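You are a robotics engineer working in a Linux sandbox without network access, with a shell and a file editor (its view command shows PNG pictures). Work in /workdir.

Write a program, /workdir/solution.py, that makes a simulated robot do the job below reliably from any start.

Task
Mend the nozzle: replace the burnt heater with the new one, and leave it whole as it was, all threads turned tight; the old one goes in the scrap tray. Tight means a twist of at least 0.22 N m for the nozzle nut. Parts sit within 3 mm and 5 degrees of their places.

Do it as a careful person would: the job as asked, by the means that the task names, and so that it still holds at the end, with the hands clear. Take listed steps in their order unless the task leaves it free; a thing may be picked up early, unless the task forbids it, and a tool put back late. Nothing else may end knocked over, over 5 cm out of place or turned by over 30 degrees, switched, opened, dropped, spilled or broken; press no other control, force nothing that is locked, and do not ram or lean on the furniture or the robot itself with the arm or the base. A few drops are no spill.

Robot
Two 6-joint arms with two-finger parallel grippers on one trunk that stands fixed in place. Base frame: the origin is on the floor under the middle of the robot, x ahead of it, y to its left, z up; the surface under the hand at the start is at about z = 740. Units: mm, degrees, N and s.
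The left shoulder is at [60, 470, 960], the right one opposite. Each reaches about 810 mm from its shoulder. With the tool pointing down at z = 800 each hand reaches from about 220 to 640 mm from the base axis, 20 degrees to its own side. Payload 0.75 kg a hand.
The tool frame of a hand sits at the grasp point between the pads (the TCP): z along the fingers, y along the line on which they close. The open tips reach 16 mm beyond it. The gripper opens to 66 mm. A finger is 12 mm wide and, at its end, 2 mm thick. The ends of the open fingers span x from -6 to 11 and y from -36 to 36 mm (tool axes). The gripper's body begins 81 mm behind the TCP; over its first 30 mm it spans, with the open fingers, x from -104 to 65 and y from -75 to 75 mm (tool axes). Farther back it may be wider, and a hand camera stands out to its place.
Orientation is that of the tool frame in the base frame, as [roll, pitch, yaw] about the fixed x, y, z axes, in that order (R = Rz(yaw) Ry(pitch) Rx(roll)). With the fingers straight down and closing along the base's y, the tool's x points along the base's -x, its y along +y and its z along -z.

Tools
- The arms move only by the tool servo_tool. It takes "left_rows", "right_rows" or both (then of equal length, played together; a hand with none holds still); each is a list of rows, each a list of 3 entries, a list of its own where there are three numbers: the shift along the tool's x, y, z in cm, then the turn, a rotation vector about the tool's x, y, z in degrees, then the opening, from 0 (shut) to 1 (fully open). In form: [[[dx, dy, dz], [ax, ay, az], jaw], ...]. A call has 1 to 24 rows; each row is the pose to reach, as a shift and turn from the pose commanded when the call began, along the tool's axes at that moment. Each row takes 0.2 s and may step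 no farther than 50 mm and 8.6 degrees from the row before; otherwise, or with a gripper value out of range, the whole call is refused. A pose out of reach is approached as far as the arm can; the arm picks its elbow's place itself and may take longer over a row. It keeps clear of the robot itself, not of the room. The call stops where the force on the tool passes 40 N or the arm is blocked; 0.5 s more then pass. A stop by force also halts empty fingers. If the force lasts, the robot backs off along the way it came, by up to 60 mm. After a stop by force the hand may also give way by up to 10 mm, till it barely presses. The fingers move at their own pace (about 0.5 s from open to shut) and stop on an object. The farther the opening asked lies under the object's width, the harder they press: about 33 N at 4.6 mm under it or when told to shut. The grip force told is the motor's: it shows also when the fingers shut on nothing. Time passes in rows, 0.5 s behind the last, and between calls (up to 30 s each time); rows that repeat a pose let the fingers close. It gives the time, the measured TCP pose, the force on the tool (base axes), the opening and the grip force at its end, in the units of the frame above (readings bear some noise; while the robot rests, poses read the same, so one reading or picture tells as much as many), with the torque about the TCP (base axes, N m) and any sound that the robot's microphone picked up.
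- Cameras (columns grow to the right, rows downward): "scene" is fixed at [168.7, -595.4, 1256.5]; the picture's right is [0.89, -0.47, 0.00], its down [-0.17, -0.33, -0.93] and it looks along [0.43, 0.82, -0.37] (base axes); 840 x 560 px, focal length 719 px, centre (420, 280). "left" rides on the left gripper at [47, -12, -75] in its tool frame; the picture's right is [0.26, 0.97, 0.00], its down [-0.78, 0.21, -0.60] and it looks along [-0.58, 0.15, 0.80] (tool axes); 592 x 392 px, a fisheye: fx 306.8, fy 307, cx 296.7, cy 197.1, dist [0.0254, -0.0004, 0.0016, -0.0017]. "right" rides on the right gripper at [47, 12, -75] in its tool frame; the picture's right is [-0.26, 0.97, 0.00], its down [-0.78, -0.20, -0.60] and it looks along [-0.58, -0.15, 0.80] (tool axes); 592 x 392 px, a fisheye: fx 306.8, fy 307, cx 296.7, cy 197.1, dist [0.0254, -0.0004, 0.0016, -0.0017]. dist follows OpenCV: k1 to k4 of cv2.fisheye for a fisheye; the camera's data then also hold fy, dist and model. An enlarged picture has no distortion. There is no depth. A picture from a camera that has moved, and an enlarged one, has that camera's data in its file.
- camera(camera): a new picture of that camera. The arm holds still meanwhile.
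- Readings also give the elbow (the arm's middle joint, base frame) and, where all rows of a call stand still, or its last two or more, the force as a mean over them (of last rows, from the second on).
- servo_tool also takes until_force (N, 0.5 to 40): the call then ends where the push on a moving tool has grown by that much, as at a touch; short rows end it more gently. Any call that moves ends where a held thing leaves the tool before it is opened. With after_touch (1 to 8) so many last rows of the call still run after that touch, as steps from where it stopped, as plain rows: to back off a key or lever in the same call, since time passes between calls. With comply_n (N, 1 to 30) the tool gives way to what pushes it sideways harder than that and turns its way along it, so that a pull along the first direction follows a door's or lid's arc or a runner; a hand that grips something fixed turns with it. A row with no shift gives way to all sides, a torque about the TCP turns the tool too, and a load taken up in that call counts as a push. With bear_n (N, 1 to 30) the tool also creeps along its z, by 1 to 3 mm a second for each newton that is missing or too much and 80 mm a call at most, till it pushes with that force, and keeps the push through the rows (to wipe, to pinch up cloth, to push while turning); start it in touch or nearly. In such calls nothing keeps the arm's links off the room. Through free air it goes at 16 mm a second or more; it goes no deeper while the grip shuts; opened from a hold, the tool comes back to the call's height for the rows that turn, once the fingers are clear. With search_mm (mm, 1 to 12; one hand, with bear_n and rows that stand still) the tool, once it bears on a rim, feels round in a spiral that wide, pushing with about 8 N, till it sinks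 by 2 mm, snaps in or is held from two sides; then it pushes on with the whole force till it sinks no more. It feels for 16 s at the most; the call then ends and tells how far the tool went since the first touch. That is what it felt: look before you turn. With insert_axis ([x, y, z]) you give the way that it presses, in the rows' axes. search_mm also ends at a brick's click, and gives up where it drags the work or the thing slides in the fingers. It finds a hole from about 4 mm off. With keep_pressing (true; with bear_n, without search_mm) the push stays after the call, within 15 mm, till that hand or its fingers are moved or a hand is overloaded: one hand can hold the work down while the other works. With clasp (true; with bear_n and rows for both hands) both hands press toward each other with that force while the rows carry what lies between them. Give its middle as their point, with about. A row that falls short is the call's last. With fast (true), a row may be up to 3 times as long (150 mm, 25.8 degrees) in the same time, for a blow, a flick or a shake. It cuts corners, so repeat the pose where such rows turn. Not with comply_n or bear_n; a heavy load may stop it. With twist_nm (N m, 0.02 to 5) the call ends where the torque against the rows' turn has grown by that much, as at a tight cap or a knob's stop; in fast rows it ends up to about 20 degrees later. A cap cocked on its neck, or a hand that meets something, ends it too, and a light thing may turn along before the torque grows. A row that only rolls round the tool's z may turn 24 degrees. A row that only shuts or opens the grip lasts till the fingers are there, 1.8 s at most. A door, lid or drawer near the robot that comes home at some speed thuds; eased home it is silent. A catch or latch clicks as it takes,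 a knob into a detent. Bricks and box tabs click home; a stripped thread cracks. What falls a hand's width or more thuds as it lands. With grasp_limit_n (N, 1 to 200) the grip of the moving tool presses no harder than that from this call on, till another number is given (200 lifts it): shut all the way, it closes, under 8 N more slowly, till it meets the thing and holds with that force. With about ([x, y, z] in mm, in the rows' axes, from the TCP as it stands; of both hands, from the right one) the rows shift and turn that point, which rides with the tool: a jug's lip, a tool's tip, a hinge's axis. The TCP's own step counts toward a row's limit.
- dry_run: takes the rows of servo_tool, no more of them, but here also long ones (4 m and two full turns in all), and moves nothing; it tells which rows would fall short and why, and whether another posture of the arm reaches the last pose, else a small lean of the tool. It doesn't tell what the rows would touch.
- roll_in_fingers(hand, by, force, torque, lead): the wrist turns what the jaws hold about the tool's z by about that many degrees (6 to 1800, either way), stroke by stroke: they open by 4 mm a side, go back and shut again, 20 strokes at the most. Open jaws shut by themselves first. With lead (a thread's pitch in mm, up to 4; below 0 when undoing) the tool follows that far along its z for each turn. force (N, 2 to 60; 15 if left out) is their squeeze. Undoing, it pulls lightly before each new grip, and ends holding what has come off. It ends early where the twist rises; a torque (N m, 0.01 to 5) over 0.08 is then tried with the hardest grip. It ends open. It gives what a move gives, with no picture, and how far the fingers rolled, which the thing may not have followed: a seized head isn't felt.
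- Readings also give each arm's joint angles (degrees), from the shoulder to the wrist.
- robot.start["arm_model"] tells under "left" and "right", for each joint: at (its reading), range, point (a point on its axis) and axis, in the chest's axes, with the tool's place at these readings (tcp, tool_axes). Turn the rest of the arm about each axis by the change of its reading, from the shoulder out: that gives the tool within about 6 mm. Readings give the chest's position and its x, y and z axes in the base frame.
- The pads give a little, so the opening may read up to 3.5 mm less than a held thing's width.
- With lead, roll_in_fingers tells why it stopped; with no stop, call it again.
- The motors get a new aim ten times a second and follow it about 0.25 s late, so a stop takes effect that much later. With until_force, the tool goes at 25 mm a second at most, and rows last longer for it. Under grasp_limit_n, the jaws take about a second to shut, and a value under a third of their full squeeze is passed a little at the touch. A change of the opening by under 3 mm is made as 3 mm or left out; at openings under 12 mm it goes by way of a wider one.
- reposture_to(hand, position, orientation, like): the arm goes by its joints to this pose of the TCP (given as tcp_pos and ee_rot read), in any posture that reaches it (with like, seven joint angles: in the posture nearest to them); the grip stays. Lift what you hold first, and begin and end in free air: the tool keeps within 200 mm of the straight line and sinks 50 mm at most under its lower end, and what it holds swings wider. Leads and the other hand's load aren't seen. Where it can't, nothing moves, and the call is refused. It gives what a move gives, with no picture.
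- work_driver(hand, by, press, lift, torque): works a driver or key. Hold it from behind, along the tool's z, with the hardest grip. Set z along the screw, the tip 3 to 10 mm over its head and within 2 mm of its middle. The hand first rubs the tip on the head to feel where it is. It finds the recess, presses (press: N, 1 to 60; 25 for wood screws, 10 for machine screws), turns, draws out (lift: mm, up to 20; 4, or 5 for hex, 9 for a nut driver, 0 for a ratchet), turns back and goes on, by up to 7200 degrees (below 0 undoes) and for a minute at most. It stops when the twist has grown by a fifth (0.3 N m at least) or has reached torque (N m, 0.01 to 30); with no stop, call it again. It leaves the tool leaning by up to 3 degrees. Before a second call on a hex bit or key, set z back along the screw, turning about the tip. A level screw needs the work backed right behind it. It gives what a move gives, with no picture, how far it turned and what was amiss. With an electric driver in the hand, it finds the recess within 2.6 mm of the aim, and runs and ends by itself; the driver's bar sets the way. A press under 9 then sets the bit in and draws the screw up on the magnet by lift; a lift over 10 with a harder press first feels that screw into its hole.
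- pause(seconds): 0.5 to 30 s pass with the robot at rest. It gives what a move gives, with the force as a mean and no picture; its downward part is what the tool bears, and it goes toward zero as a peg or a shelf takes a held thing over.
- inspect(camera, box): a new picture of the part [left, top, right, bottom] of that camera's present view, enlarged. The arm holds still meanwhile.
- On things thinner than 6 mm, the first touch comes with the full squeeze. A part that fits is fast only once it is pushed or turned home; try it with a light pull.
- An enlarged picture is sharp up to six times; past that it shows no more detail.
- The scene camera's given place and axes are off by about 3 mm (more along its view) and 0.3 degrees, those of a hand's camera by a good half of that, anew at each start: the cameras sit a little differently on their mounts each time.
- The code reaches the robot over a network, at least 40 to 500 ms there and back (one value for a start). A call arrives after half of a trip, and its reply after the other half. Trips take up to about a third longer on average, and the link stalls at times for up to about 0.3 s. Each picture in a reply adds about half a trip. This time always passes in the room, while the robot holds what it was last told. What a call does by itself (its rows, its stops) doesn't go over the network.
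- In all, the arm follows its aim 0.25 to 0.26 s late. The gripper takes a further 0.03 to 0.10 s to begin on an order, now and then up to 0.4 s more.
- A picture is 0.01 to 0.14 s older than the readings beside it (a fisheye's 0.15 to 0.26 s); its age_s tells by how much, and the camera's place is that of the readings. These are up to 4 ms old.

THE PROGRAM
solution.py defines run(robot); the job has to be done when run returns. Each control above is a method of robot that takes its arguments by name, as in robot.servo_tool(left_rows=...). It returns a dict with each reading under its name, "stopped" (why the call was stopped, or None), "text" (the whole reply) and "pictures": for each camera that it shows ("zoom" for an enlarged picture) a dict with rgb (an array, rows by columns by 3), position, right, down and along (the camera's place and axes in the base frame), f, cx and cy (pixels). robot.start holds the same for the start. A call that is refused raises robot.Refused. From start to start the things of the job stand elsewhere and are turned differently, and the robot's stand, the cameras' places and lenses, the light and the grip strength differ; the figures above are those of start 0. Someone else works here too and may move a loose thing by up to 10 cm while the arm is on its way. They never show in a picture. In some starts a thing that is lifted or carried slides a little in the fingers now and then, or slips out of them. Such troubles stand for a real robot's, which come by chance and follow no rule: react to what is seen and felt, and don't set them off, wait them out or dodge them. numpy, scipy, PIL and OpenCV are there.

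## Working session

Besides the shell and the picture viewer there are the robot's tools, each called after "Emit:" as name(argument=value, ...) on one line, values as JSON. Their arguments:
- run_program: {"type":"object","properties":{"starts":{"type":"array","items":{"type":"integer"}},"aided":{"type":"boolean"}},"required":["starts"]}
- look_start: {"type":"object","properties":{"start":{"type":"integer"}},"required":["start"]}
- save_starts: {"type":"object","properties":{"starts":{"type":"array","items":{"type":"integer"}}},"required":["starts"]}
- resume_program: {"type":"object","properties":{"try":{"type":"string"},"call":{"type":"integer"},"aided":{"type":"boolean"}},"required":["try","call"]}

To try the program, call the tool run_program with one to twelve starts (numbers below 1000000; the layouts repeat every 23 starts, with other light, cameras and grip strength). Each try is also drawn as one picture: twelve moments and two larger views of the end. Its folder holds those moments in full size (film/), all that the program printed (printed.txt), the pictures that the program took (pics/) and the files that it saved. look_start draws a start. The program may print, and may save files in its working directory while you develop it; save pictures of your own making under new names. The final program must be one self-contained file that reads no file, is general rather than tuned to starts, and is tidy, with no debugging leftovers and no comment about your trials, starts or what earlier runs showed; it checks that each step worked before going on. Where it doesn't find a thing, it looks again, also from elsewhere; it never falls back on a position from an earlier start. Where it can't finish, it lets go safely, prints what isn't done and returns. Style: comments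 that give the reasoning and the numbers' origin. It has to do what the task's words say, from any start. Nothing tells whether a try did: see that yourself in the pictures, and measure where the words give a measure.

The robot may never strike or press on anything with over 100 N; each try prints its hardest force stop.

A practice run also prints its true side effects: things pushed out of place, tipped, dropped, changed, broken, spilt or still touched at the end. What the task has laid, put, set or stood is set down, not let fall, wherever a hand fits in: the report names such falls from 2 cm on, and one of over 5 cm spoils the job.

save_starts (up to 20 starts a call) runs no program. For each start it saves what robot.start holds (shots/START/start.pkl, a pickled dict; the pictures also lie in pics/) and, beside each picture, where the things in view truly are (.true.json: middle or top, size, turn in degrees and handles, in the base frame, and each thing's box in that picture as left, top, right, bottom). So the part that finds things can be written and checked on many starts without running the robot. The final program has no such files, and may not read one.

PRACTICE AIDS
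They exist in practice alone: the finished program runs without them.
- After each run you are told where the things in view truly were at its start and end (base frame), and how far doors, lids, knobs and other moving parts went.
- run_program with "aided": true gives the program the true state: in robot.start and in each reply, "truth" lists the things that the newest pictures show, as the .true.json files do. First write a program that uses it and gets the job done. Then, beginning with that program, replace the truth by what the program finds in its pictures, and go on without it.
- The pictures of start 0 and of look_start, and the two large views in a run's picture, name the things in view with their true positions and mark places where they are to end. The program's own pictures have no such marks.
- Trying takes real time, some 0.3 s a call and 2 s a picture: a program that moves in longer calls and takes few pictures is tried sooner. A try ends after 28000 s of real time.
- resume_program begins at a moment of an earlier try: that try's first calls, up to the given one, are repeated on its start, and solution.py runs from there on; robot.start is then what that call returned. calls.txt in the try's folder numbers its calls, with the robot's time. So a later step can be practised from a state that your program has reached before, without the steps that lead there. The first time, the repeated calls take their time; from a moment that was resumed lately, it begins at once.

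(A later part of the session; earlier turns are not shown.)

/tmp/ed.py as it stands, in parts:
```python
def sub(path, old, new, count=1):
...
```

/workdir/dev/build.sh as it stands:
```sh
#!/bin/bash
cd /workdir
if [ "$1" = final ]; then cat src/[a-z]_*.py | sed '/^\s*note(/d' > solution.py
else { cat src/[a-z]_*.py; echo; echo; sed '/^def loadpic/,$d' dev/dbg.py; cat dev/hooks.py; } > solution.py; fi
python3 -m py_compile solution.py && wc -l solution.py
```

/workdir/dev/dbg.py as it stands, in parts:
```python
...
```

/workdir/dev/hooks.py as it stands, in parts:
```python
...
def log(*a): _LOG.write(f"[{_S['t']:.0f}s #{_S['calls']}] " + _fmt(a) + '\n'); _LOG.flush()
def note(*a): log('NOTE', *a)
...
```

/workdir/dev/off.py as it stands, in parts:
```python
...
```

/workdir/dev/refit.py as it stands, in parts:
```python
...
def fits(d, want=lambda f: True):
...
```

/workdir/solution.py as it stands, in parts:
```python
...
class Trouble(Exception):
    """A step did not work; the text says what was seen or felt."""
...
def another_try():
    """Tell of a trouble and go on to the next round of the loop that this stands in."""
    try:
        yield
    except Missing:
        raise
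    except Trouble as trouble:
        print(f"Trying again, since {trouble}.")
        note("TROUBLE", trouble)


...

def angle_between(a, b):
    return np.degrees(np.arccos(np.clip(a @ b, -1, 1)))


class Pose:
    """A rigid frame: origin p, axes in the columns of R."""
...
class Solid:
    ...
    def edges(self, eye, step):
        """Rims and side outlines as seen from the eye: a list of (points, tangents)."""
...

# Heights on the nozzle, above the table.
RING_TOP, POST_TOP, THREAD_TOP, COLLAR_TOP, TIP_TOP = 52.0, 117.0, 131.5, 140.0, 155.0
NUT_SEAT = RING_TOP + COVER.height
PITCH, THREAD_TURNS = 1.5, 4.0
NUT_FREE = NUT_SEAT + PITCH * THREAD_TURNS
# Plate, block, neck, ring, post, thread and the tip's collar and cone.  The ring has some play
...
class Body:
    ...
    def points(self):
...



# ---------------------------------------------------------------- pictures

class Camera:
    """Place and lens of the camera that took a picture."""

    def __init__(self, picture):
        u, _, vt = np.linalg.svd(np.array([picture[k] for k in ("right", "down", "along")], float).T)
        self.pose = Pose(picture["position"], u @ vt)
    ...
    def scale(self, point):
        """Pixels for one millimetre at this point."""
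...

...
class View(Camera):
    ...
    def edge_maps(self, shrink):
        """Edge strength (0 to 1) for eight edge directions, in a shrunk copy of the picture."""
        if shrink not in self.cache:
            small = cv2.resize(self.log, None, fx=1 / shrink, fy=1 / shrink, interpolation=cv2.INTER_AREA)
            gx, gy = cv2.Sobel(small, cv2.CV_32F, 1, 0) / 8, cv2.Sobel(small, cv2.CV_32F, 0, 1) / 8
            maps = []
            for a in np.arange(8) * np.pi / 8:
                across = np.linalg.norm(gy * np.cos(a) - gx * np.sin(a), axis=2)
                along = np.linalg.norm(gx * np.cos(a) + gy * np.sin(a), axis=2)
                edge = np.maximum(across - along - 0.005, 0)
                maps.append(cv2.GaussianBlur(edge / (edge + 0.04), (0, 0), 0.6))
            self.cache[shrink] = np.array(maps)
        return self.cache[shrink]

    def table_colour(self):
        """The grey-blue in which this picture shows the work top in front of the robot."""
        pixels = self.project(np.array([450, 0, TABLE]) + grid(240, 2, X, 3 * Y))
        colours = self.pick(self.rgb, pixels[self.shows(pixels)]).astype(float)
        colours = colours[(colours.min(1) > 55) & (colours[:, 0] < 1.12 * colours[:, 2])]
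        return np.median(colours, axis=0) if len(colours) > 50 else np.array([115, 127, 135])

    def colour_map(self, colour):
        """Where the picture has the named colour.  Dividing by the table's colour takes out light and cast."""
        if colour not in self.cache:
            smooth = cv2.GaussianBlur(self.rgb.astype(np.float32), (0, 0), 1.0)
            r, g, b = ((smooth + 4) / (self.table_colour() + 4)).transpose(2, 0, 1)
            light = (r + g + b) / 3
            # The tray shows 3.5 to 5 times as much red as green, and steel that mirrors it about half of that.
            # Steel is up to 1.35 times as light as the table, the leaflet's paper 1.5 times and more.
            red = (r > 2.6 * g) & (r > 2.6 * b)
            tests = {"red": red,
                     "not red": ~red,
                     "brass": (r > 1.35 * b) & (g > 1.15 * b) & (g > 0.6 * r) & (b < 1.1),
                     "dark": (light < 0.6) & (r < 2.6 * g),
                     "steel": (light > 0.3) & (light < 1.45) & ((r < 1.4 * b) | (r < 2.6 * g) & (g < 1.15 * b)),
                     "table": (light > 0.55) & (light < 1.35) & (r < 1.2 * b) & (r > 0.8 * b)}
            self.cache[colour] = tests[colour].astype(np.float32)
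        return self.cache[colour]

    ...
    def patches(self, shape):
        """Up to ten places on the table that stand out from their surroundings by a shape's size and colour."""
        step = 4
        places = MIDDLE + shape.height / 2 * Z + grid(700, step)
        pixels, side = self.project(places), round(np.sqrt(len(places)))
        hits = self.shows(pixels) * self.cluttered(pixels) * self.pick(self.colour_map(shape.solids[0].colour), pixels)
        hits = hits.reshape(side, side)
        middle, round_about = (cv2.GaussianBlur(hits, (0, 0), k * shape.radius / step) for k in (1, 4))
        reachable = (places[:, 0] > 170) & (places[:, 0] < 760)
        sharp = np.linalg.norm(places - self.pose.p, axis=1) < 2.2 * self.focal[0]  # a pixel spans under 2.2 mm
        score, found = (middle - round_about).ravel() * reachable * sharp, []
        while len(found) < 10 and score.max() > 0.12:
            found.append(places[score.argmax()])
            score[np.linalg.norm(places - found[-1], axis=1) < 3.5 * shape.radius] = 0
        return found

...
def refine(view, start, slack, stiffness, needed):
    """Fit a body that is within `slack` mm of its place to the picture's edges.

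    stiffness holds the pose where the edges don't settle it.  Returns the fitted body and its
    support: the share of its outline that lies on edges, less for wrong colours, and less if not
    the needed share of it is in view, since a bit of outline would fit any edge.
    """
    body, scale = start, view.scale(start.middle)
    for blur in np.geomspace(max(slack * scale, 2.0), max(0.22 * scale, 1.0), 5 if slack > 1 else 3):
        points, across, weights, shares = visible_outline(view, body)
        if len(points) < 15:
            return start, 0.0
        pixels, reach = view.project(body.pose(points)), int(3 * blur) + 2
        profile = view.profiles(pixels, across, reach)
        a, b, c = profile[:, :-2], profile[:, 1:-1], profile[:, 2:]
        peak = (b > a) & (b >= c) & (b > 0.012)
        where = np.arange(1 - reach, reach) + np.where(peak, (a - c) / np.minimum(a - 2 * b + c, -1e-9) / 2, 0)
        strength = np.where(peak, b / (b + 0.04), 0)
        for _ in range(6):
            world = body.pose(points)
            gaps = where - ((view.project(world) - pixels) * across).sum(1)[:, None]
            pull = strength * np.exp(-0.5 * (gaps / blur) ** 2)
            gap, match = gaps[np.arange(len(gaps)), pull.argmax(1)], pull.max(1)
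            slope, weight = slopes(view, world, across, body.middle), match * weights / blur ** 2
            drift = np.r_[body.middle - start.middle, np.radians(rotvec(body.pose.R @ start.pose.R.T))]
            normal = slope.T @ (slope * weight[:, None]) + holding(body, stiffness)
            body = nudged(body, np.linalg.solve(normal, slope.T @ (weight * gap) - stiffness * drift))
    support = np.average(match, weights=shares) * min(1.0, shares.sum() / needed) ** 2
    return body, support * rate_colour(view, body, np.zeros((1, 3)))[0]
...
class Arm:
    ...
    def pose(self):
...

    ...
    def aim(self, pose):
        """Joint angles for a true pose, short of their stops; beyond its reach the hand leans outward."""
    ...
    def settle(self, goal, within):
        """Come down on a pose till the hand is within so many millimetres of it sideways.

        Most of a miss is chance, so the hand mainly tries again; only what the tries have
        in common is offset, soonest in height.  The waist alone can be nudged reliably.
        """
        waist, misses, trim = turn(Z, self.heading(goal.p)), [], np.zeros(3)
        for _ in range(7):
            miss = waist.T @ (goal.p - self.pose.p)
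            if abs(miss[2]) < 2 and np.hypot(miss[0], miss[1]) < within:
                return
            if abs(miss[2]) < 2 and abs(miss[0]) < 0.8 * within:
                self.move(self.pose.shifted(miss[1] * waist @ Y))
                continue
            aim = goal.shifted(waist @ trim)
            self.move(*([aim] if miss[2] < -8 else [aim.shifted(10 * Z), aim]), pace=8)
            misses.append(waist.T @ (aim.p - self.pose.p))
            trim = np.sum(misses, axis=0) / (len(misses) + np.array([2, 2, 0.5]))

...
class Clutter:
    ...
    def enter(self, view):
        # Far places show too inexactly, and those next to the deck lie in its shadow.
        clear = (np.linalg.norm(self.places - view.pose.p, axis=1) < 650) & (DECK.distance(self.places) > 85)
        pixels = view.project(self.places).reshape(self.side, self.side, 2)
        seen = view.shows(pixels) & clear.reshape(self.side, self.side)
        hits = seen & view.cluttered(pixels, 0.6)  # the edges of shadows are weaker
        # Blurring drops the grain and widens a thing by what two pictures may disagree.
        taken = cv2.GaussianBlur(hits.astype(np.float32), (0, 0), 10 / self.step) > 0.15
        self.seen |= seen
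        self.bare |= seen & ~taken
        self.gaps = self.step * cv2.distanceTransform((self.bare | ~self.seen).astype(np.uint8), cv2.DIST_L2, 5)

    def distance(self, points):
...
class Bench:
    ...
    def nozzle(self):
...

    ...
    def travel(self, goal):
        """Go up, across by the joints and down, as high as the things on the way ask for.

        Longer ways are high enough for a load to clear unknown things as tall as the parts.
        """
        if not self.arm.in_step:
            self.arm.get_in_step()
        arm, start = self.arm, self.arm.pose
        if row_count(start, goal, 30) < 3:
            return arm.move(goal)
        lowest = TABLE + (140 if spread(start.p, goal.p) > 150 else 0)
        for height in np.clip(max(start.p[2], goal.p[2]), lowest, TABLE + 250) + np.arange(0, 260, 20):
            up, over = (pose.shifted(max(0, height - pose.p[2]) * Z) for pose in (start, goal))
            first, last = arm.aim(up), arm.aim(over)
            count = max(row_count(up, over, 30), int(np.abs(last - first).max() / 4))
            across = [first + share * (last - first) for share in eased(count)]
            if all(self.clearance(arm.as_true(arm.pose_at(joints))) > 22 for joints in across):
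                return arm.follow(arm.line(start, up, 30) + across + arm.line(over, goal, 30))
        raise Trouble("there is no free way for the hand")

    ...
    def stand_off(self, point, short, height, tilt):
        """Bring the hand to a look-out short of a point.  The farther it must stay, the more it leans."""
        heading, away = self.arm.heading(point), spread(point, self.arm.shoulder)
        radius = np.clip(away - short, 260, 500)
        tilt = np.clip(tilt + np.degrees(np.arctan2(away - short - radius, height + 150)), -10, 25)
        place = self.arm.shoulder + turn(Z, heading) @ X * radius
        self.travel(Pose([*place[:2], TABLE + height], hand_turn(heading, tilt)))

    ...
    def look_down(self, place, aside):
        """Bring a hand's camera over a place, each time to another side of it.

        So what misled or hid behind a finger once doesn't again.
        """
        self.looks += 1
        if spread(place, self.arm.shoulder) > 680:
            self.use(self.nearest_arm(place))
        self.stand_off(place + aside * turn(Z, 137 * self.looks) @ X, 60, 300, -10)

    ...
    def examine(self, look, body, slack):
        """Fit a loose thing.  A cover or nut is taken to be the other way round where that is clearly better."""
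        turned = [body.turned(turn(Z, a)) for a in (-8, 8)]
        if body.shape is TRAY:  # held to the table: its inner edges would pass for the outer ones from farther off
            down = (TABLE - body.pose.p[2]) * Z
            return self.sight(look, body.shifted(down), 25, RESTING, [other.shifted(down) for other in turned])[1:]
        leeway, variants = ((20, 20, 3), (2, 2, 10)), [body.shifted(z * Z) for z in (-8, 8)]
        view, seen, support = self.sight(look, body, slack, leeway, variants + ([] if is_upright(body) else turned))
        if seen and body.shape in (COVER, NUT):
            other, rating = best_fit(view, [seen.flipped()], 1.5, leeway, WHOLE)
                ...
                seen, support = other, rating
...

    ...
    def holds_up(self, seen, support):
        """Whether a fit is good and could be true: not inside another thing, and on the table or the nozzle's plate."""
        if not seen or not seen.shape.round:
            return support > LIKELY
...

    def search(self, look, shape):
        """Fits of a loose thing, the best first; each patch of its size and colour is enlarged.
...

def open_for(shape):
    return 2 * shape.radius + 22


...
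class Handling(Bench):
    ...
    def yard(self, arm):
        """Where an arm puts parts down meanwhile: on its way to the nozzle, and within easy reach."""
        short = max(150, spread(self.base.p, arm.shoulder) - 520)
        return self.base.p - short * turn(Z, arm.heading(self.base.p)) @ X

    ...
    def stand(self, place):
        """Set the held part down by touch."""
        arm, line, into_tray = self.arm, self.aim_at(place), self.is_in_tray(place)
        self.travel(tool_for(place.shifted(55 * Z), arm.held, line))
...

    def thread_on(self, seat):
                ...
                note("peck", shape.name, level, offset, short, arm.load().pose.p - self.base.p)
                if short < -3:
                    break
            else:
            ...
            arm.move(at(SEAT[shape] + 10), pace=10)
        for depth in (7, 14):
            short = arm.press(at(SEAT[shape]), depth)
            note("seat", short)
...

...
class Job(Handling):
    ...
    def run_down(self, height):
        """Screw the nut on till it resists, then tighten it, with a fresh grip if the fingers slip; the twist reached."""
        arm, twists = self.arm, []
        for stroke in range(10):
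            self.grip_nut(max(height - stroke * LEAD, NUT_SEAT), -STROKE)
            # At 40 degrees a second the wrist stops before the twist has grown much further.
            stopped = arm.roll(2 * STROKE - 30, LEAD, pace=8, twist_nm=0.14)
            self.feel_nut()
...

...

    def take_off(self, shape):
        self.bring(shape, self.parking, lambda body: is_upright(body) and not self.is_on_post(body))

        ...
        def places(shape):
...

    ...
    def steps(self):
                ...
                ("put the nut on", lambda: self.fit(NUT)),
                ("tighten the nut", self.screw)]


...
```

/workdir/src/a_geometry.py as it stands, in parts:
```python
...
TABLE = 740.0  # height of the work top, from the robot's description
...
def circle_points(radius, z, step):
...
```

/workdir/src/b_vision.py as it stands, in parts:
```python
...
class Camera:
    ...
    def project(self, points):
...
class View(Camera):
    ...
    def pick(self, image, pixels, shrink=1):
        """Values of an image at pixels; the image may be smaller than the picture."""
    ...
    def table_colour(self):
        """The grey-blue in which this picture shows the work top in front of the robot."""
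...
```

```bash
cd /workdir; cat /tmp/ed.py; cat dev/s.sh; ls runs | tail -15; ls runs/026_* -d | head -3; d=$(ls -d runs/026* | head -1); ls $d | head; ls $d/pics | tail -8; cat dev/mont.py
```

```text
def sub(path, old, new, count=1):
    s = open(path).read()
    assert s.count(old) >= 1, (path, old)
    assert count != 1 or s.count(old) == 1, (path, old, s.count(old))
    open(path, 'w').write(s.replace(old, new))
A, B, C, D, E = ['/workdir/src/' + n for n in ('a_geometry.py', 'b_vision.py', 'c_arm.py', 'd_job.py', 'e_steps.py')]
#!/bin/bash
# summary of a batch
cd /workdir
for d in runs/$1_*; do echo "== $d $(grep -c 'NOTE peck' $d/log.txt) pecks; tighten: $(grep 'NOTE tighten' $d/log.txt | awk '{print $5}' | tail -2 | tr '\n' ' ') lowest fits: $(grep -E 'fit f[0-9]+ (sight<calibrate|measure_load|find_on_post)' $d/log.txt | grep -oE ' (nozzle|nut|tube|heater) 0\.[0-9]+' | sort -k2 | head -3 | tr '\n' ' ')"; grep "TROUBLE\|STOPPED\|TEXT" $d/log.txt | grep -v "twist\|torque\|NOTE TROUBLE.*held thing" | cut -c1-130; done
025_start186
025_start191
025_start192
026_start173
026_start174
026_start175
026_start176
026_start177
026_start179
026_start180
026_start184
026_start185
026_start186
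026_start187
026_start191
runs/026_start173
runs/026_start174
runs/026_start175
c001.pkl
c002.pkl
c003.pkl
c004.pkl
c005.pkl
c006.pkl
c007.pkl
c008.pkl
c009.pkl
c010.pkl
493_zoom.json
493_zoom.png
496_zoom.json
496_zoom.png
553_zoom.json
553_zoom.png
554_zoom.json
554_zoom.png
import sys
from PIL import Image
def mont(files,out='/tmp/m.png',cols=2,w=None):
    ims=[Image.open(f).convert('RGB') if isinstance(f,str) else Image.fromarray(f) for f in files]
    if w: ims=[i.resize((w,int(i.height*w/i.width)),Image.LANCZOS) for i in ims]
    cw=max(i.width for i in ims); 
    rows=[ims[k:k+cols] for k in range(0,len(ims),cols)]
    hs=[max(i.height for i in r) for r in rows]
    W=Image.new('RGB',(cw*min(cols,len(ims)),sum(hs))); y=0
    for r,h in zip(rows,hs):
        for k,i in enumerate(r): W.paste(i,(k*cw,y))
        y+=h
    W.save(out)
if __name__=='__main__':
    cols=int(sys.argv[1]); w=int(sys.argv[2]) or None
    mont(sys.argv[3:],cols=cols,w=w)
```

```bash
cd /workdir; cat dev/hooks.py | head -80; for d in runs/026_start17[3-7] runs/026_start180; do ls $d/pics/*_zoom.png | tail -2 | head -1; done > /tmp/l.txt; cat /tmp/l.txt; python3 dev/mont.py 3 400 $(cat /tmp/l.txt)
```

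```text
# ---- development hooks
import sys, pickle, hashlib
from PIL import Image
np.set_printoptions(precision=2, suppress=True, linewidth=200)
_LOG = open('log.txt', 'w'); _S = dict(n=0, t=0.0, calls=0)
def _fmt(a): return ' '.join(f'{x:.2f}' if isinstance(x, (float, np.floating)) else str(x) for x in a)
def log(*a): _LOG.write(f"[{_S['t']:.0f}s #{_S['calls']}] " + _fmt(a) + '\n'); _LOG.flush()
def note(*a): log('NOTE', *a)
_best_fit = best_fit
def best_fit(view, guesses, slack, leeway, needed=0.3):
    body, support = _best_fit(view, guesses, slack, leeway, needed)
    _S['n'] += 1; who = sys._getframe(1).f_code.co_name + '<' + sys._getframe(2).f_code.co_name
    im = draw(view, [body]); cv2.putText(im, f"{_S['n']} {who} {support:.2f}", (4, 18), 0, .6, (255, 255, 0), 2)
    Image.fromarray(im).save(f"f{_S['n']:03d}.jpg", quality=88)
    if body is not None: log(f"fit f{_S['n']:03d}", who, body.shape.name, float(support), body.pose.p, 'axis', np.degrees(body.pose.axis[:2]), 'share', float(visible_outline(view, body)[3].sum()))
    if body is not None: pickle.dump(dict(md5=hashlib.md5(view.rgb.tobytes()).hexdigest(), pose=(view.pose.p, view.pose.R), blind=cv2.imencode('.png', view.blind)[1], shape=body.shape.name, solids=[vars(x) for x in body.shape.solids], guesses=[(g.pose.p, g.pose.R) for g in guesses], slack=slack, leeway=leeway, needed=needed, who=who, result=(body.pose.p, body.pose.R, support)), open(f"f{_S['n']:03d}.pkl", 'wb'))
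    else: log(f"fit f{_S['n']:03d}", who, None)
    return body, support
_correct = Arm.correct
def correct(self, motion):
    a = self.pose; _correct(self, motion); w = turn(Z, -self.heading(a.p))
    log('  corrected by', w @ (self.pose.p - a.p), w @ rotvec(motion.R), 'error', self.error.p, rotvec(self.error.R))
Arm.correct = correct
_follow = Arm.follow; _DATA = open('lag.txt', 'w')
def follow(self, aims):
    at = self.joints(self.reading); way = np.zeros(6)
    for aim in aims:
        mv = np.abs(aim - at) > STILL; way = np.where(mv, np.sign(aim - at), way); at = np.where(mv, aim, at)
    _follow(self, aims); g = self.pose_at(aims[-1]); w = turn(Z, -self.heading(g.p)); q = self.joints(self.reading)
    who = sys._getframe(2).f_code.co_name + '<' + sys._getframe(3).f_code.co_name
    log('  follow', who, len(aims), 'at', self.pose.p, 'miss', w @ (g.p - self.reading.p), 'way', way.astype(int), 'lag', self.joints(self.command) - q)
    print(who, self.side, self.held.shape.name.replace(' ', '_') if self.held else '-', len(aims), *np.round(np.r_[q, way, self.joints(self.command) - q, w @ (g.p - self.reading.p)], 3), file=_DATA, flush=True)
Arm.follow = follow
_ml = Bench.measure_load
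def measure_load(self):
    arm = self.arm; a = arm.held; _ml(self); h = arm.held
    log('  held', h.pose(GRIP_HEIGHT[h.shape] * Z), 'axis', np.degrees(np.arcsin(h.pose.axis[:2])), 'was', a.pose(GRIP_HEIGHT[h.shape] * Z), np.degrees(np.arcsin(a.pose.axis[:2])), 'opening', arm.opening)
Bench.measure_load = measure_load
class _Spy:
    def __init__(s, robot): s._r = robot
    def __getattr__(s, k):
        f = getattr(s._r, k)
        if k in ('start', 'Refused'): return f
        def g(**kw):
            r = f(**kw); _S['calls'] += 1; _S['t'] = r.get('clock', _S['t'])
            if r.get('stopped'): log('STOPPED', r['stopped'], [l for l in r['text'].split('\n') if 'force' in l or 'opening' in l or 'sound' in l or 'heard' in l])
            elif any(w in r.get('text', '') for w in ('sound', 'heard', 'thud', 'click', 'crack', 'short')): log('TEXT', [l for l in r['text'].split('\n') if any(w in l for w in ('sound', 'heard', 'thud', 'click', 'crack', 'short'))])
            return r
        return g
_run = run
def run(robot):
    _run(_Spy(robot)); log('END')
_enter = Clutter.enter
def enter(self, view):
    _enter(self, view); _S['c'] = _S.get('c', 0) + 1
    pickle.dump(dict(rgb=cv2.imencode('.png', view.rgb)[1], blind=cv2.imencode('.png', view.blind)[1], pose=(view.pose.p, view.pose.R), size=view.size, focal=view.focal, centre=view.centre, fisheye=view.fisheye, first=self.__dict__.setdefault('n', _S['c'])), open(f"c{_S['c']:03d}.pkl", 'wb'))
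    log('chart', _S['c'], 'cells', int((self.gaps == 0).sum()))
Clutter.enter = enter
runs/026_start173/pics/553_zoom.png
runs/026_start174/pics/584_zoom.png
runs/026_start175/pics/614_zoom.png
runs/026_start176/pics/767_zoom.png
runs/026_start177/pics/474_zoom.png
runs/026_start180/pics/434_zoom.png
```

View /tmp/m.png

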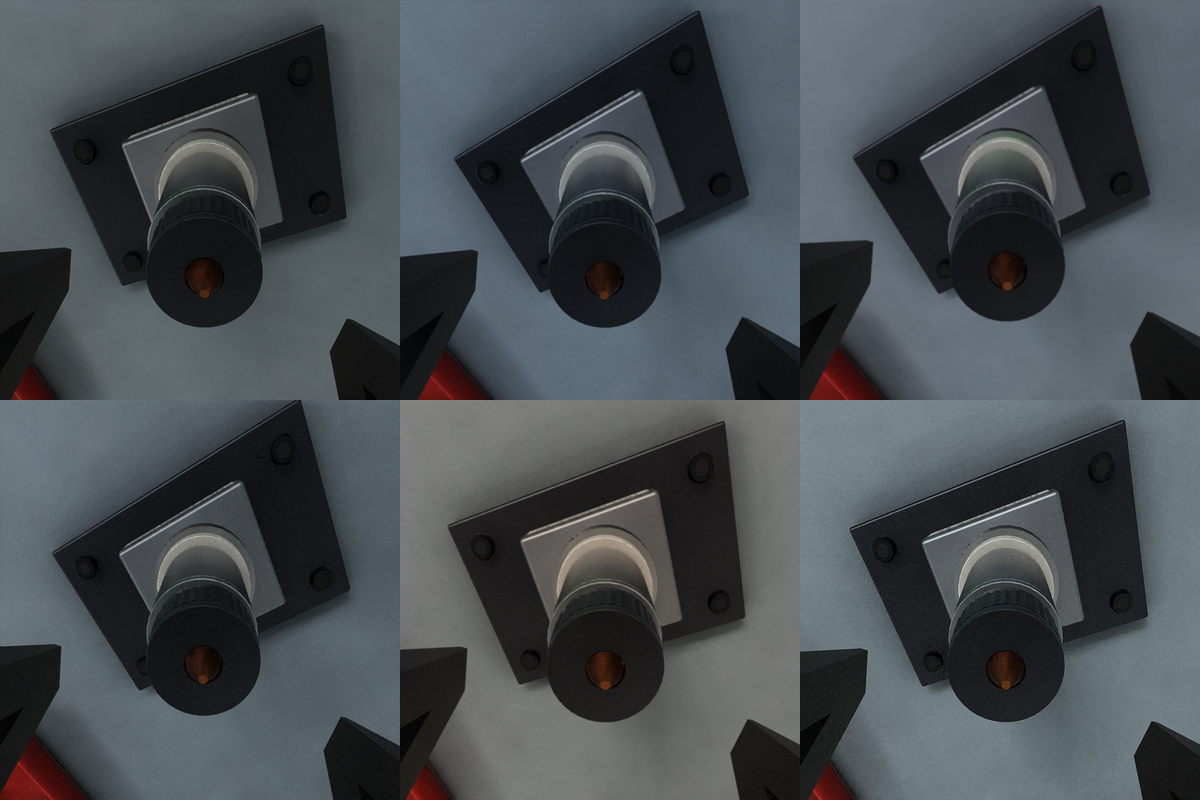

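```bash
cd /workdir; cat dev/refit.py | head -60; sed -n '/^def loadpic/,$p' dev/dbg.py; tail -5 runs/026_start174/log.txt | cut -c1-200
```

```text
"""load the saved fits of a run"""
exec(open('/workdir/dev/off.py').read())
import hashlib, os
SHAPES = {s.name: s for s in (NUT, COVER, OLD_HEATER, NEW_HEATER, TRAY)}
def fits(d, want=lambda f: True):
    idx = d + '/md5.pkl'
    if not os.path.exists(idx):
        from PIL import Image
        pickle.dump({hashlib.md5(np.ascontiguousarray(np.asarray(Image.open(p))[..., :3]).tobytes()).hexdigest(): p for p in glob.glob(d + '/pics/*.png')}, open(idx, 'wb'))
    pics = pickle.load(open(idx, 'rb'))
    for p in sorted(glob.glob(d + '/f*.pkl')):
        f = pickle.load(open(p, 'rb'))
        if not want(f) or f['md5'] not in pics: continue
        view = View(loadpic(pics[f['md5']][:-4])); view.pose = Pose(*f['pose']); view.blind = cv2.imdecode(f['blind'], 0)
        shape = SHAPES.get(f['shape'])
        if shape is None:
            solids = []
            for v in f['solids']:
                s = Solid(1, 0, 1); vars(s).update(v); solids.append(s)
            shape = Shape(f['shape'], solids)
        yield p, f, view, shape
def loadpic(path):
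    import json
    from PIL import Image
    c=json.load(open(path+'.json')); c['rgb']=np.array(Image.open(path+'.png').convert('RGB')); return c
[1231s #527]   corrected by [0.4  0.28 0.31] [-0.04 -0.01  0.27] error [ 0.32  0.54 -1.05] [ 2.43  1.41 -2.44]
[1231s #528] fit f137 find_on_post<nut_height nozzle nut 0.72 [491.61  96.54 859.5 ] axis [0.17 0.05] share 1.00
[1231s #528] NOTE on post nozzle nut 119.50
[1242s #529]   follow rest<run 22 at [ 201.03  206.47 1078.65] miss [ 1.02 -0.76  1.35] way [-1 -1  1 -1  1  1] lag [-0.34 -1.55 -0.25  0.08  0.23 -0.  ]
[1242s #529] END
```

```bash
cd /workdir; cat > /tmp/tip.py <<'EOF'
exec(open('/workdir/dev/refit.py').read())
import sys
for d in sorted(glob.glob('/workdir/runs/02[0156]_*')):
    try:
        L=[x for x in fits(d, lambda f: f['who']=='find_on_post<nut_height')]
    except Exception as e:
        print(d, e); continue
    out=[]
    for p,f,view,shape in (L[:1]+L[-1:]):
        c=f['result'][0]
        pts=np.array([c[0],c[1],TABLE+148])+circle_points(2.0,0,1)[0]
        ring=np.array([c[0],c[1],TABLE+144])+circle_points(11,0,4)[0]
        smooth = cv2.GaussianBlur(view.rgb.astype(np.float32), (0, 0), 1.0)
        n=(smooth+4)/(view.table_colour()+4)
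        v=view.pick(n,view.project(pts)); w=view.pick(n,view.project(ring))
        out.append('r/b %.1f-%.1f r/g %.1f | nut %.2f'%((v[:,0]/v[:,2]).min(),(v[:,0]/v[:,2]).max(),(v[:,0]/v[:,1]).min(),(w[:,0]/w[:,2]).max()))
    print(d[-12:], ' || '.join(out))
EOF
timeout 550 python3 /tmp/tip.py
```

```text
020_start100 r/b 3.2-3.7 r/g 1.9 | nut 1.03 || r/b 3.1-4.4 r/g 2.0 | nut 1.03
020_start101 r/b 3.0-4.1 r/g 2.0 | nut 1.04 || r/b 3.1-3.8 r/g 1.9 | nut 1.06
020_start102 r/b 3.2-3.7 r/g 1.9 | nut 1.06 || r/b 3.3-4.2 r/g 1.9 | nut 1.05
020_start103 r/b 3.2-3.8 r/g 2.0 | nut 1.07 || r/b 2.9-3.8 r/g 1.9 | nut 1.07
020_start104 r/b 3.2-4.0 r/g 2.0 | nut 1.05 || r/b 3.0-4.0 r/g 1.9 | nut 1.07
020_start105 r/b 3.1-4.1 r/g 1.9 | nut 1.08 || r/b 3.2-3.9 r/g 1.9 | nut 1.07
020_start106 r/b 3.0-4.1 r/g 1.9 | nut 1.07 || r/b 2.8-3.8 r/g 1.9 | nut 1.04
020_start107 r/b 3.1-3.9 r/g 1.9 | nut 1.07 || r/b 3.0-3.9 r/g 1.9 | nut 1.04
020_start108 r/b 3.0-3.5 r/g 1.9 | nut 1.03 || r/b 3.1-3.7 r/g 1.9 | nut 1.03
020_start109 r/b 3.2-4.2 r/g 1.9 | nut 1.03 || r/b 3.2-4.5 r/g 1.9 | nut 1.03
020_start110 r/b 3.1-3.8 r/g 1.9 | nut 1.03 || r/b 3.0-3.6 r/g 1.9 | nut 1.04
020_start111 r/b 3.2-3.8 r/g 1.9 | nut 1.05 || r/b 3.2-3.9 r/g 1.9 | nut 1.06
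021_start115 r/b 3.0-3.8 r/g 1.9 | nut 1.02 || r/b 3.0-3.7 r/g 1.9 | nut 1.03
021_start116 r/b 3.1-4.0 r/g 1.9 | nut 1.08 || r/b 2.9-3.6 r/g 1.9 | nut 1.04
021_start117 r/b 3.2-4.4 r/g 2.0 | nut 1.05 || r/b 3.1-4.1 r/g 1.9 | nut 1.13
021_start118 r/b 3.2-3.8 r/g 2.0 | nut 1.05 || r/b 3.0-3.9 r/g 2.0 | nut 1.06
021_start119 r/b 3.3-4.1 r/g 2.0 | nut 1.06 || r/b 3.1-3.8 r/g 1.9 | nut 1.05
021_start120 r/b 2.8-3.9 r/g 2.0 | nut 1.06 || r/b 2.7-3.8 r/g 1.8 | nut 1.04
021_start121 r/b 3.2-4.0 r/g 2.0 | nut 1.04 || r/b 3.1-3.9 r/g 1.9 | nut 1.07
021_start122 r/b 3.1-4.1 r/g 1.9 | nut 1.02 || r/b 3.0-4.1 r/g 2.0 | nut 1.03
021_start125 r/b 3.0-3.9 r/g 1.9 | nut 1.08 || r/b 3.0-3.7 r/g 1.9 | nut 1.07
021_start132 r/b 3.1-4.4 r/g 1.9 | nut 1.11 || r/b 3.2-4.3 r/g 1.9 | nut 1.09
021_start145 r/b 3.2-4.4 r/g 1.9 | nut 1.06 || r/b 3.1-5.1 r/g 1.9 | nut 1.10
021_start148 r/b 3.4-3.9 r/g 2.0 | nut 1.09 || r/b 3.5-3.9 r/g 2.0 | nut 1.09
025_start167 r/b 3.2-4.0 r/g 2.0 | nut 1.02 || r/b 3.2-3.9 r/g 2.0 | nut 1.02
025_start168 r/b 3.0-4.1 r/g 1.9 | nut 1.04 || r/b 3.2-4.5 r/g 1.9 | nut 1.02
025_start169 r/b 3.2-4.5 r/g 2.0 | nut 1.07 || r/b 3.2-4.4 r/g 1.9 | nut 1.07
025_start170 r/b 3.1-4.1 r/g 2.0 | nut 1.06 || r/b 3.0-4.1 r/g 1.9 | nut 1.04
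025_start171 r/b 3.4-3.7 r/g 1.9 | nut 1.03 || r/b 3.4-4.0 r/g 1.9 | nut 1.03
025_start173 r/b 3.3-3.9 r/g 1.9 | nut 1.04 || r/b 1.8-3.6 r/g 1.6 | nut 1.01
025_start178 r/b 3.1-4.0 r/g 1.9 | nut 1.06 || r/b 3.0-3.8 r/g 1.9 | nut 1.05
025_start186 r/b 3.3-4.4 r/g 1.9 | nut 1.05 || r/b 3.5-3.9 r/g 1.9 | nut 1.02
025_start191 r/b 3.1-3.8 r/g 1.9 | nut 1.05 || r/b 3.2-3.9 r/g 1.9 | nut 1.03
025_start192 r/b 3.0-3.8 r/g 1.9 | nut 1.04 || r/b 3.2-4.0 r/g 1.9 | nut 1.04
026_start173 r/b 3.3-4.0 r/g 2.0 | nut 1.03 || r/b 3.3-3.9 r/g 2.0 | nut 1.04
026_start174 r/b 3.2-4.0 r/g 2.0 | nut 1.01 || r/b 3.2-3.8 r/g 1.9 | nut 1.04
026_start175 r/b 3.0-4.1 r/g 2.0 | nut 1.05 || r/b 3.0-3.7 r/g 1.9 | nut 1.05
026_start176 r/b 3.0-3.8 r/g 1.9 | nut 1.07 || r/b 2.9-3.8 r/g 1.8 | nut 1.04
026_start177 r/b 3.1-3.6 r/g 1.9 | nut 1.05 || r/b 3.1-3.9 r/g 1.9 | nut 1.08
026_start179 r/b 3.2-3.7 r/g 2.0 | nut 1.02 || r/b 2.3-3.9 r/g 1.6 | nut 0.98
026_start180 r/b 3.0-4.0 r/g 1.9 | nut 1.04 || r/b 3.0-3.7 r/g 1.9 | nut 1.04
026_start184 r/b 3.0-4.0 r/g 1.9 | nut 1.05 || r/b 2.9-3.9 r/g 1.9 | nut 1.06
026_start185 r/b 3.1-3.8 r/g 1.9 | nut 1.04 || r/b 3.0-3.8 r/g 1.9 | nut 1.06
026_start186 r/b 3.4-4.5 r/g 1.9 | nut 1.06 || r/b 3.1-4.4 r/g 1.9 | nut 1.05
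026_start187 r/b 3.2-3.8 r/g 1.9 | nut 1.07 || r/b 3.4-4.0 r/g 2.0 | nut 1.06
026_start191 r/b 3.1-3.8 r/g 1.9 | nut 1.03 || r/b 3.1-4.0 r/g 1.9 | nut 1.04
```

```bash
cd /workdir; cp -r src /tmp/src_026; cat > /tmp/e1.py <<'EOF'
exec(open('/tmp/ed.py').read())
# overflow
sub(D, """        self.gaps = self.step * cv2.distanceTransform((self.bare | ~self.seen).astype(np.uint8), cv2.DIST_L2, 5)
""", """        cells = cv2.distanceTransform((self.bare | ~self.seen).astype(np.uint8), cv2.DIST_L2, 5)
        self.gaps = self.step * np.minimum(cells, self.side)
""")
# tip check
sub(B, """            # Steel is up to 1.35 times as light as the table, the leaflet's paper 1.5 times and more.
""", """            # Steel is up to 1.35 times as light as the table, the leaflet's paper 1.5 times and more.
            # Copper shows three times as much red as blue, the nut round it equal amounts.
""")
sub(B, """                     "dark": (light""", """                     "copper": r > 1.8 * b,
                     "dark": (light""")
sub(E, """    def take_off(self, shape):
""", """    def check_tip(self):
        \"\"\"The parts were only passed over the tip; see that its cone still stands out of the nut.\"\"\"
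        view, cone = self.arm.view(self.nozzle.points(), 6), self.base(circle_points(2, TIP_TOP - 7, 1)[0])
        if view.pick(view.colour_map("copper"), view.project(cone)).mean() < 0.5:
            raise Trouble("the copper tip does not show in the nut")

    def take_off(self, shape):
""")
sub(E, """                ("tighten the nut", self.screw)]""", """                ("tighten the nut", self.screw),
                ("have the tip in its seat", self.check_tip)]""")
sub(E, "    except Trouble as trouble:\n        print(f\"Stopped", "    except (Trouble, robot.Refused) as trouble:\n        print(f\"Stopped")

# origins of numbers
sub(A, "# Heights on the nozzle, above the table.\n", "# Heights on the nozzle, above the table, measured in pictures like the sizes.\n")
sub(A, "PITCH, THREAD_TURNS = 1.5, 4.0\n", "PITCH, THREAD_TURNS = 1.5, 4.0  # the nut rises by 6 mm in four turns, and is then free\n")
sub(B, """                edge = np.maximum(across - along - 0.005, 0)
                maps.append(cv2.GaussianBlur(edge / (edge + 0.04), (0, 0), 0.6))
""", """                edge = np.maximum(across - along - 0.005, 0)  # the grain stays under half a percent a pixel
                maps.append(cv2.GaussianBlur(edge / (edge + CLEAR_EDGE), (0, 0), 0.6))
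""")
sub(B, "        strength = np.where(peak, b / (b + 0.04), 0)\n", "        strength = np.where(peak, b / (b + CLEAR_EDGE), 0)\n")
sub(B, """# ---------------------------------------------------------------- pictures

""", """# ---------------------------------------------------------------- pictures

# A change in brightness of 4 % a pixel counts half.  Stronger edges gain little, so glare can't outvote faint rims.
CLEAR_EDGE = 0.04


""")
sub(B, """        \"\"\"The grey-blue in which this picture shows the work top in front of the robot.\"\"\"
""", """        \"\"\"The grey-blue in which this picture shows the work top in front of the robot.

        Dark and reddish spots are other things.  A close-up without enough table takes it as in even light.
        \"\"\"
""")
sub(B, "        reachable = (places[:, 0] > 170) & (places[:, 0] < 760)\n", "        reachable = (places[:, 0] > 170) & (places[:, 0] < 760)  # from the robot's deck to the end of its reach\n")
sub(B, """        for _ in range(6):
            world = body.pose(points)
""", """        for _ in range(6):  # Gauss-Newton steps, each point drawn to its likeliest edge
            world = body.pose(points)
""")
sub(B, """    body, scale = start, view.scale(start.middle)
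    for blur in""", """    body, scale = start, view.scale(start.middle)
    # The search narrows to 0.22 mm, less than the gap between a chamfer's two edges.
    for blur in""")
sub(C, """        for _ in range(7):
            miss = waist.T""", """        for _ in range(7):  # a try costs about 3 s and lands within 1 mm more often than not
            miss = waist.T""")
sub(D, """        Longer ways are high enough for a load to clear unknown things as tall as the parts.
        \"\"\"
""", """        Longer ways are high enough for a load to clear unknown things as tall as the parts.
        Known ones are passed at 22 mm, since the shoulder's friction alone is worth 20 mm at the hand.
        \"\"\"
""")
sub(D, """        \"\"\"Bring the hand to a look-out short of a point.  The farther it must stay, the more it leans.\"\"\"
""", """        \"\"\"Bring the hand to a look-out short of a point.

        At such heights it reaches from 260 to 500 mm from its shoulder; the farther it must stay, the more it leans.
        \"\"\"
""")
sub(D, """        So what misled or hid behind a finger once doesn't again.
""", """        So what misled or hid behind a finger once doesn't again.  Steps by the golden angle never repeat.
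""")
sub(D, """        \"\"\"Fit a loose thing.  A cover or nut is taken to be the other way round where that is clearly better.\"\"\"
""", """        \"\"\"Fit a loose thing.

        A cover or nut is taken to be the other way round where that is better by 0.12, more than the ratings scatter.
        \"\"\"
""")
sub(D, """        \"\"\"Whether a fit is good and could be true: not inside another thing, and on the table or the nozzle's plate.\"\"\"
""", """        \"\"\"Whether a fit is good and could be true.

        A part can't be inside another thing, and lies on the table or the nozzle's plate, give or take 14 mm.
        \"\"\"
""")
sub(E, """def open_for(shape):
""", """def open_for(shape):
    \"\"\"An opening that leaves 11 mm a side, about as much as the hand can miss by on its first descent.\"\"\"
""")
sub(E, """        \"\"\"Where an arm puts parts down meanwhile: on its way to the nozzle, and within easy reach.\"\"\"
""", """        \"\"\"Where an arm puts parts down meanwhile: a hand's width short of the nozzle, and within easy reach.\"\"\"
""")
sub(E, """        \"\"\"Set the held part down by touch.\"\"\"
""", """        \"\"\"Set the held part down by touch: it rests when the hand stays 4 mm over its aim.

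        The last look is from 55 mm up, over the tray's wall.
        \"\"\"
""")
sub(E, """                if short < -3:
""", """                if short < -3:  # it has sunk past the step
""")
sub(E, """        for depth in (7, 14):
""", """        for depth in (7, 14):  # 6 N, then 11 N
""")
sub(E, """        \"\"\"Screw the nut on till it resists, then tighten it, with a fresh grip if the fingers slip; the twist reached.\"\"\"
""", """        \"\"\"Screw the nut on till it resists and tighten it, anew if the fingers slip; the twist reached.\"\"\"
""")
sub(E, """            # At 40 degrees a second the wrist stops before the twist has grown much further.
""", """            # 0.14 N m is clear of the wrist's friction, and at 40 degrees a second it stops soon after.
            # The last 30 degrees of the stroke are kept for tightening.
""")
EOF
python3 /tmp/e1.py && dev/build.sh final && awk 'length>120{print FILENAME": "FNR": "length}' solution.py; python3 -m pyflakes solution.py 2>&1 | head; grep -n "note\|truth\|open(" solution.py
```

```text
1829 solution.py
python3.13: No module named pyflakes
706:        self.note(robot.start)
710:    def note(self, reply):
797:        self.note(reply)
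812:            self.note(reply)
```

```bash
cd /workdir; cat > /tmp/e2.py <<'EOF'
exec(open('/tmp/ed.py').read())
sub(C, "        for _ in range(7):  # a try costs about 3 s and lands within 1 mm more often than not\n", "        for _ in range(7):\n")
sub(E, "An opening that leaves 11 mm a side, about as much as the hand can miss by on its first descent.", "An opening that leaves 11 mm a side: room for the soft arm to stray while it comes down.")
sub(B, "  # the grain stays under half a percent a pixel", "  # the offset takes out the grain")
EOF
python3 /tmp/e2.py; dev/build.sh final; cat > dev/lint.py <<'EOF'
import ast, re, collections, builtins, symtable
s=open('/workdir/solution.py').read(); t=ast.parse(s)
words=collections.Counter()
for n in ast.walk(t):
    if isinstance(n, ast.Name) and isinstance(n.ctx, ast.Load): words[n.id]+=1
    if isinstance(n, ast.Attribute) and isinstance(n.ctx, ast.Load): words[n.attr]+=1
for n in ast.walk(t):
    if isinstance(n,(ast.FunctionDef,ast.ClassDef)) and not words[n.name] and not n.name.startswith('__'): print('unused def', n.name)
    if isinstance(n, ast.Name) and isinstance(n.ctx, ast.Store) and not words[n.id] and n.id!='_': print('unused name', n.id, n.lineno)
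    if isinstance(n, ast.Attribute) and isinstance(n.ctx, ast.Store) and not words[n.attr]: print('unused attr', n.attr, n.lineno)
    if isinstance(n,(ast.Import,ast.ImportFrom)):
        for a in n.names:
            if not words[a.asname or a.name]: print('unused import', a.name)
    if isinstance(n, ast.FunctionDef):
        loads={m.id for m in ast.walk(n) if isinstance(m, ast.Name) and isinstance(m.ctx, ast.Load)}
        for m in ast.walk(n):
            if isinstance(m, ast.Name) and isinstance(m.ctx, ast.Store) and m.id not in loads and m.id!='_': print('unused local', n.name, m.id)
        for a in n.args.args:
            if a.arg not in loads and a.arg!='self': print('unused arg', n.name, a.arg)
top=symtable.symtable(s,'s','exec'); known={x.get_name() for x in top.get_symbols() if x.is_assigned() or x.is_imported() or x.is_namespace()}|set(dir(builtins))
def walk(tab):
    for x in tab.get_symbols():
        if x.is_global() and x.is_referenced() and x.get_name() not in known: print('undefined', x.get_name(), tab.get_name())
    for c in tab.get_children(): walk(c)
walk(top)
for i,l in enumerate(s.split('\n'),1):
    if len(l)>120 or l!=l.rstrip(): print('line', i, len(l))
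    if re.search(r'\b(trial|practice|debug|truth|start \d|earlier run)', l): print('word', i, l.strip())
EOF
python3 dev/lint.py; cp solution.py /tmp/final_027.py
```

```text
1829 solution.py
unused def angle_between
unused def run
```

```bash
cd /workdir; cat > /tmp/e3.py <<'EOF'
exec(open('/tmp/ed.py').read())
sub(A, """def angle_between(a, b):
    return np.degrees(np.arccos(np.clip(a @ b, -1, 1)))


""", "")
sub('/workdir/dev/hooks.py', "def note(*a): log('NOTE', *a)\n", "def note(*a): log('NOTE', *a)\ndef angle_between(a, b): return np.degrees(np.arccos(np.clip(a @ b, -1, 1)))\n")
EOF
python3 /tmp/e3.py; dev/build.sh final; python3 dev/lint.py; cp solution.py /tmp/final_027.py
```

```text
1825 solution.py
unused def run
```

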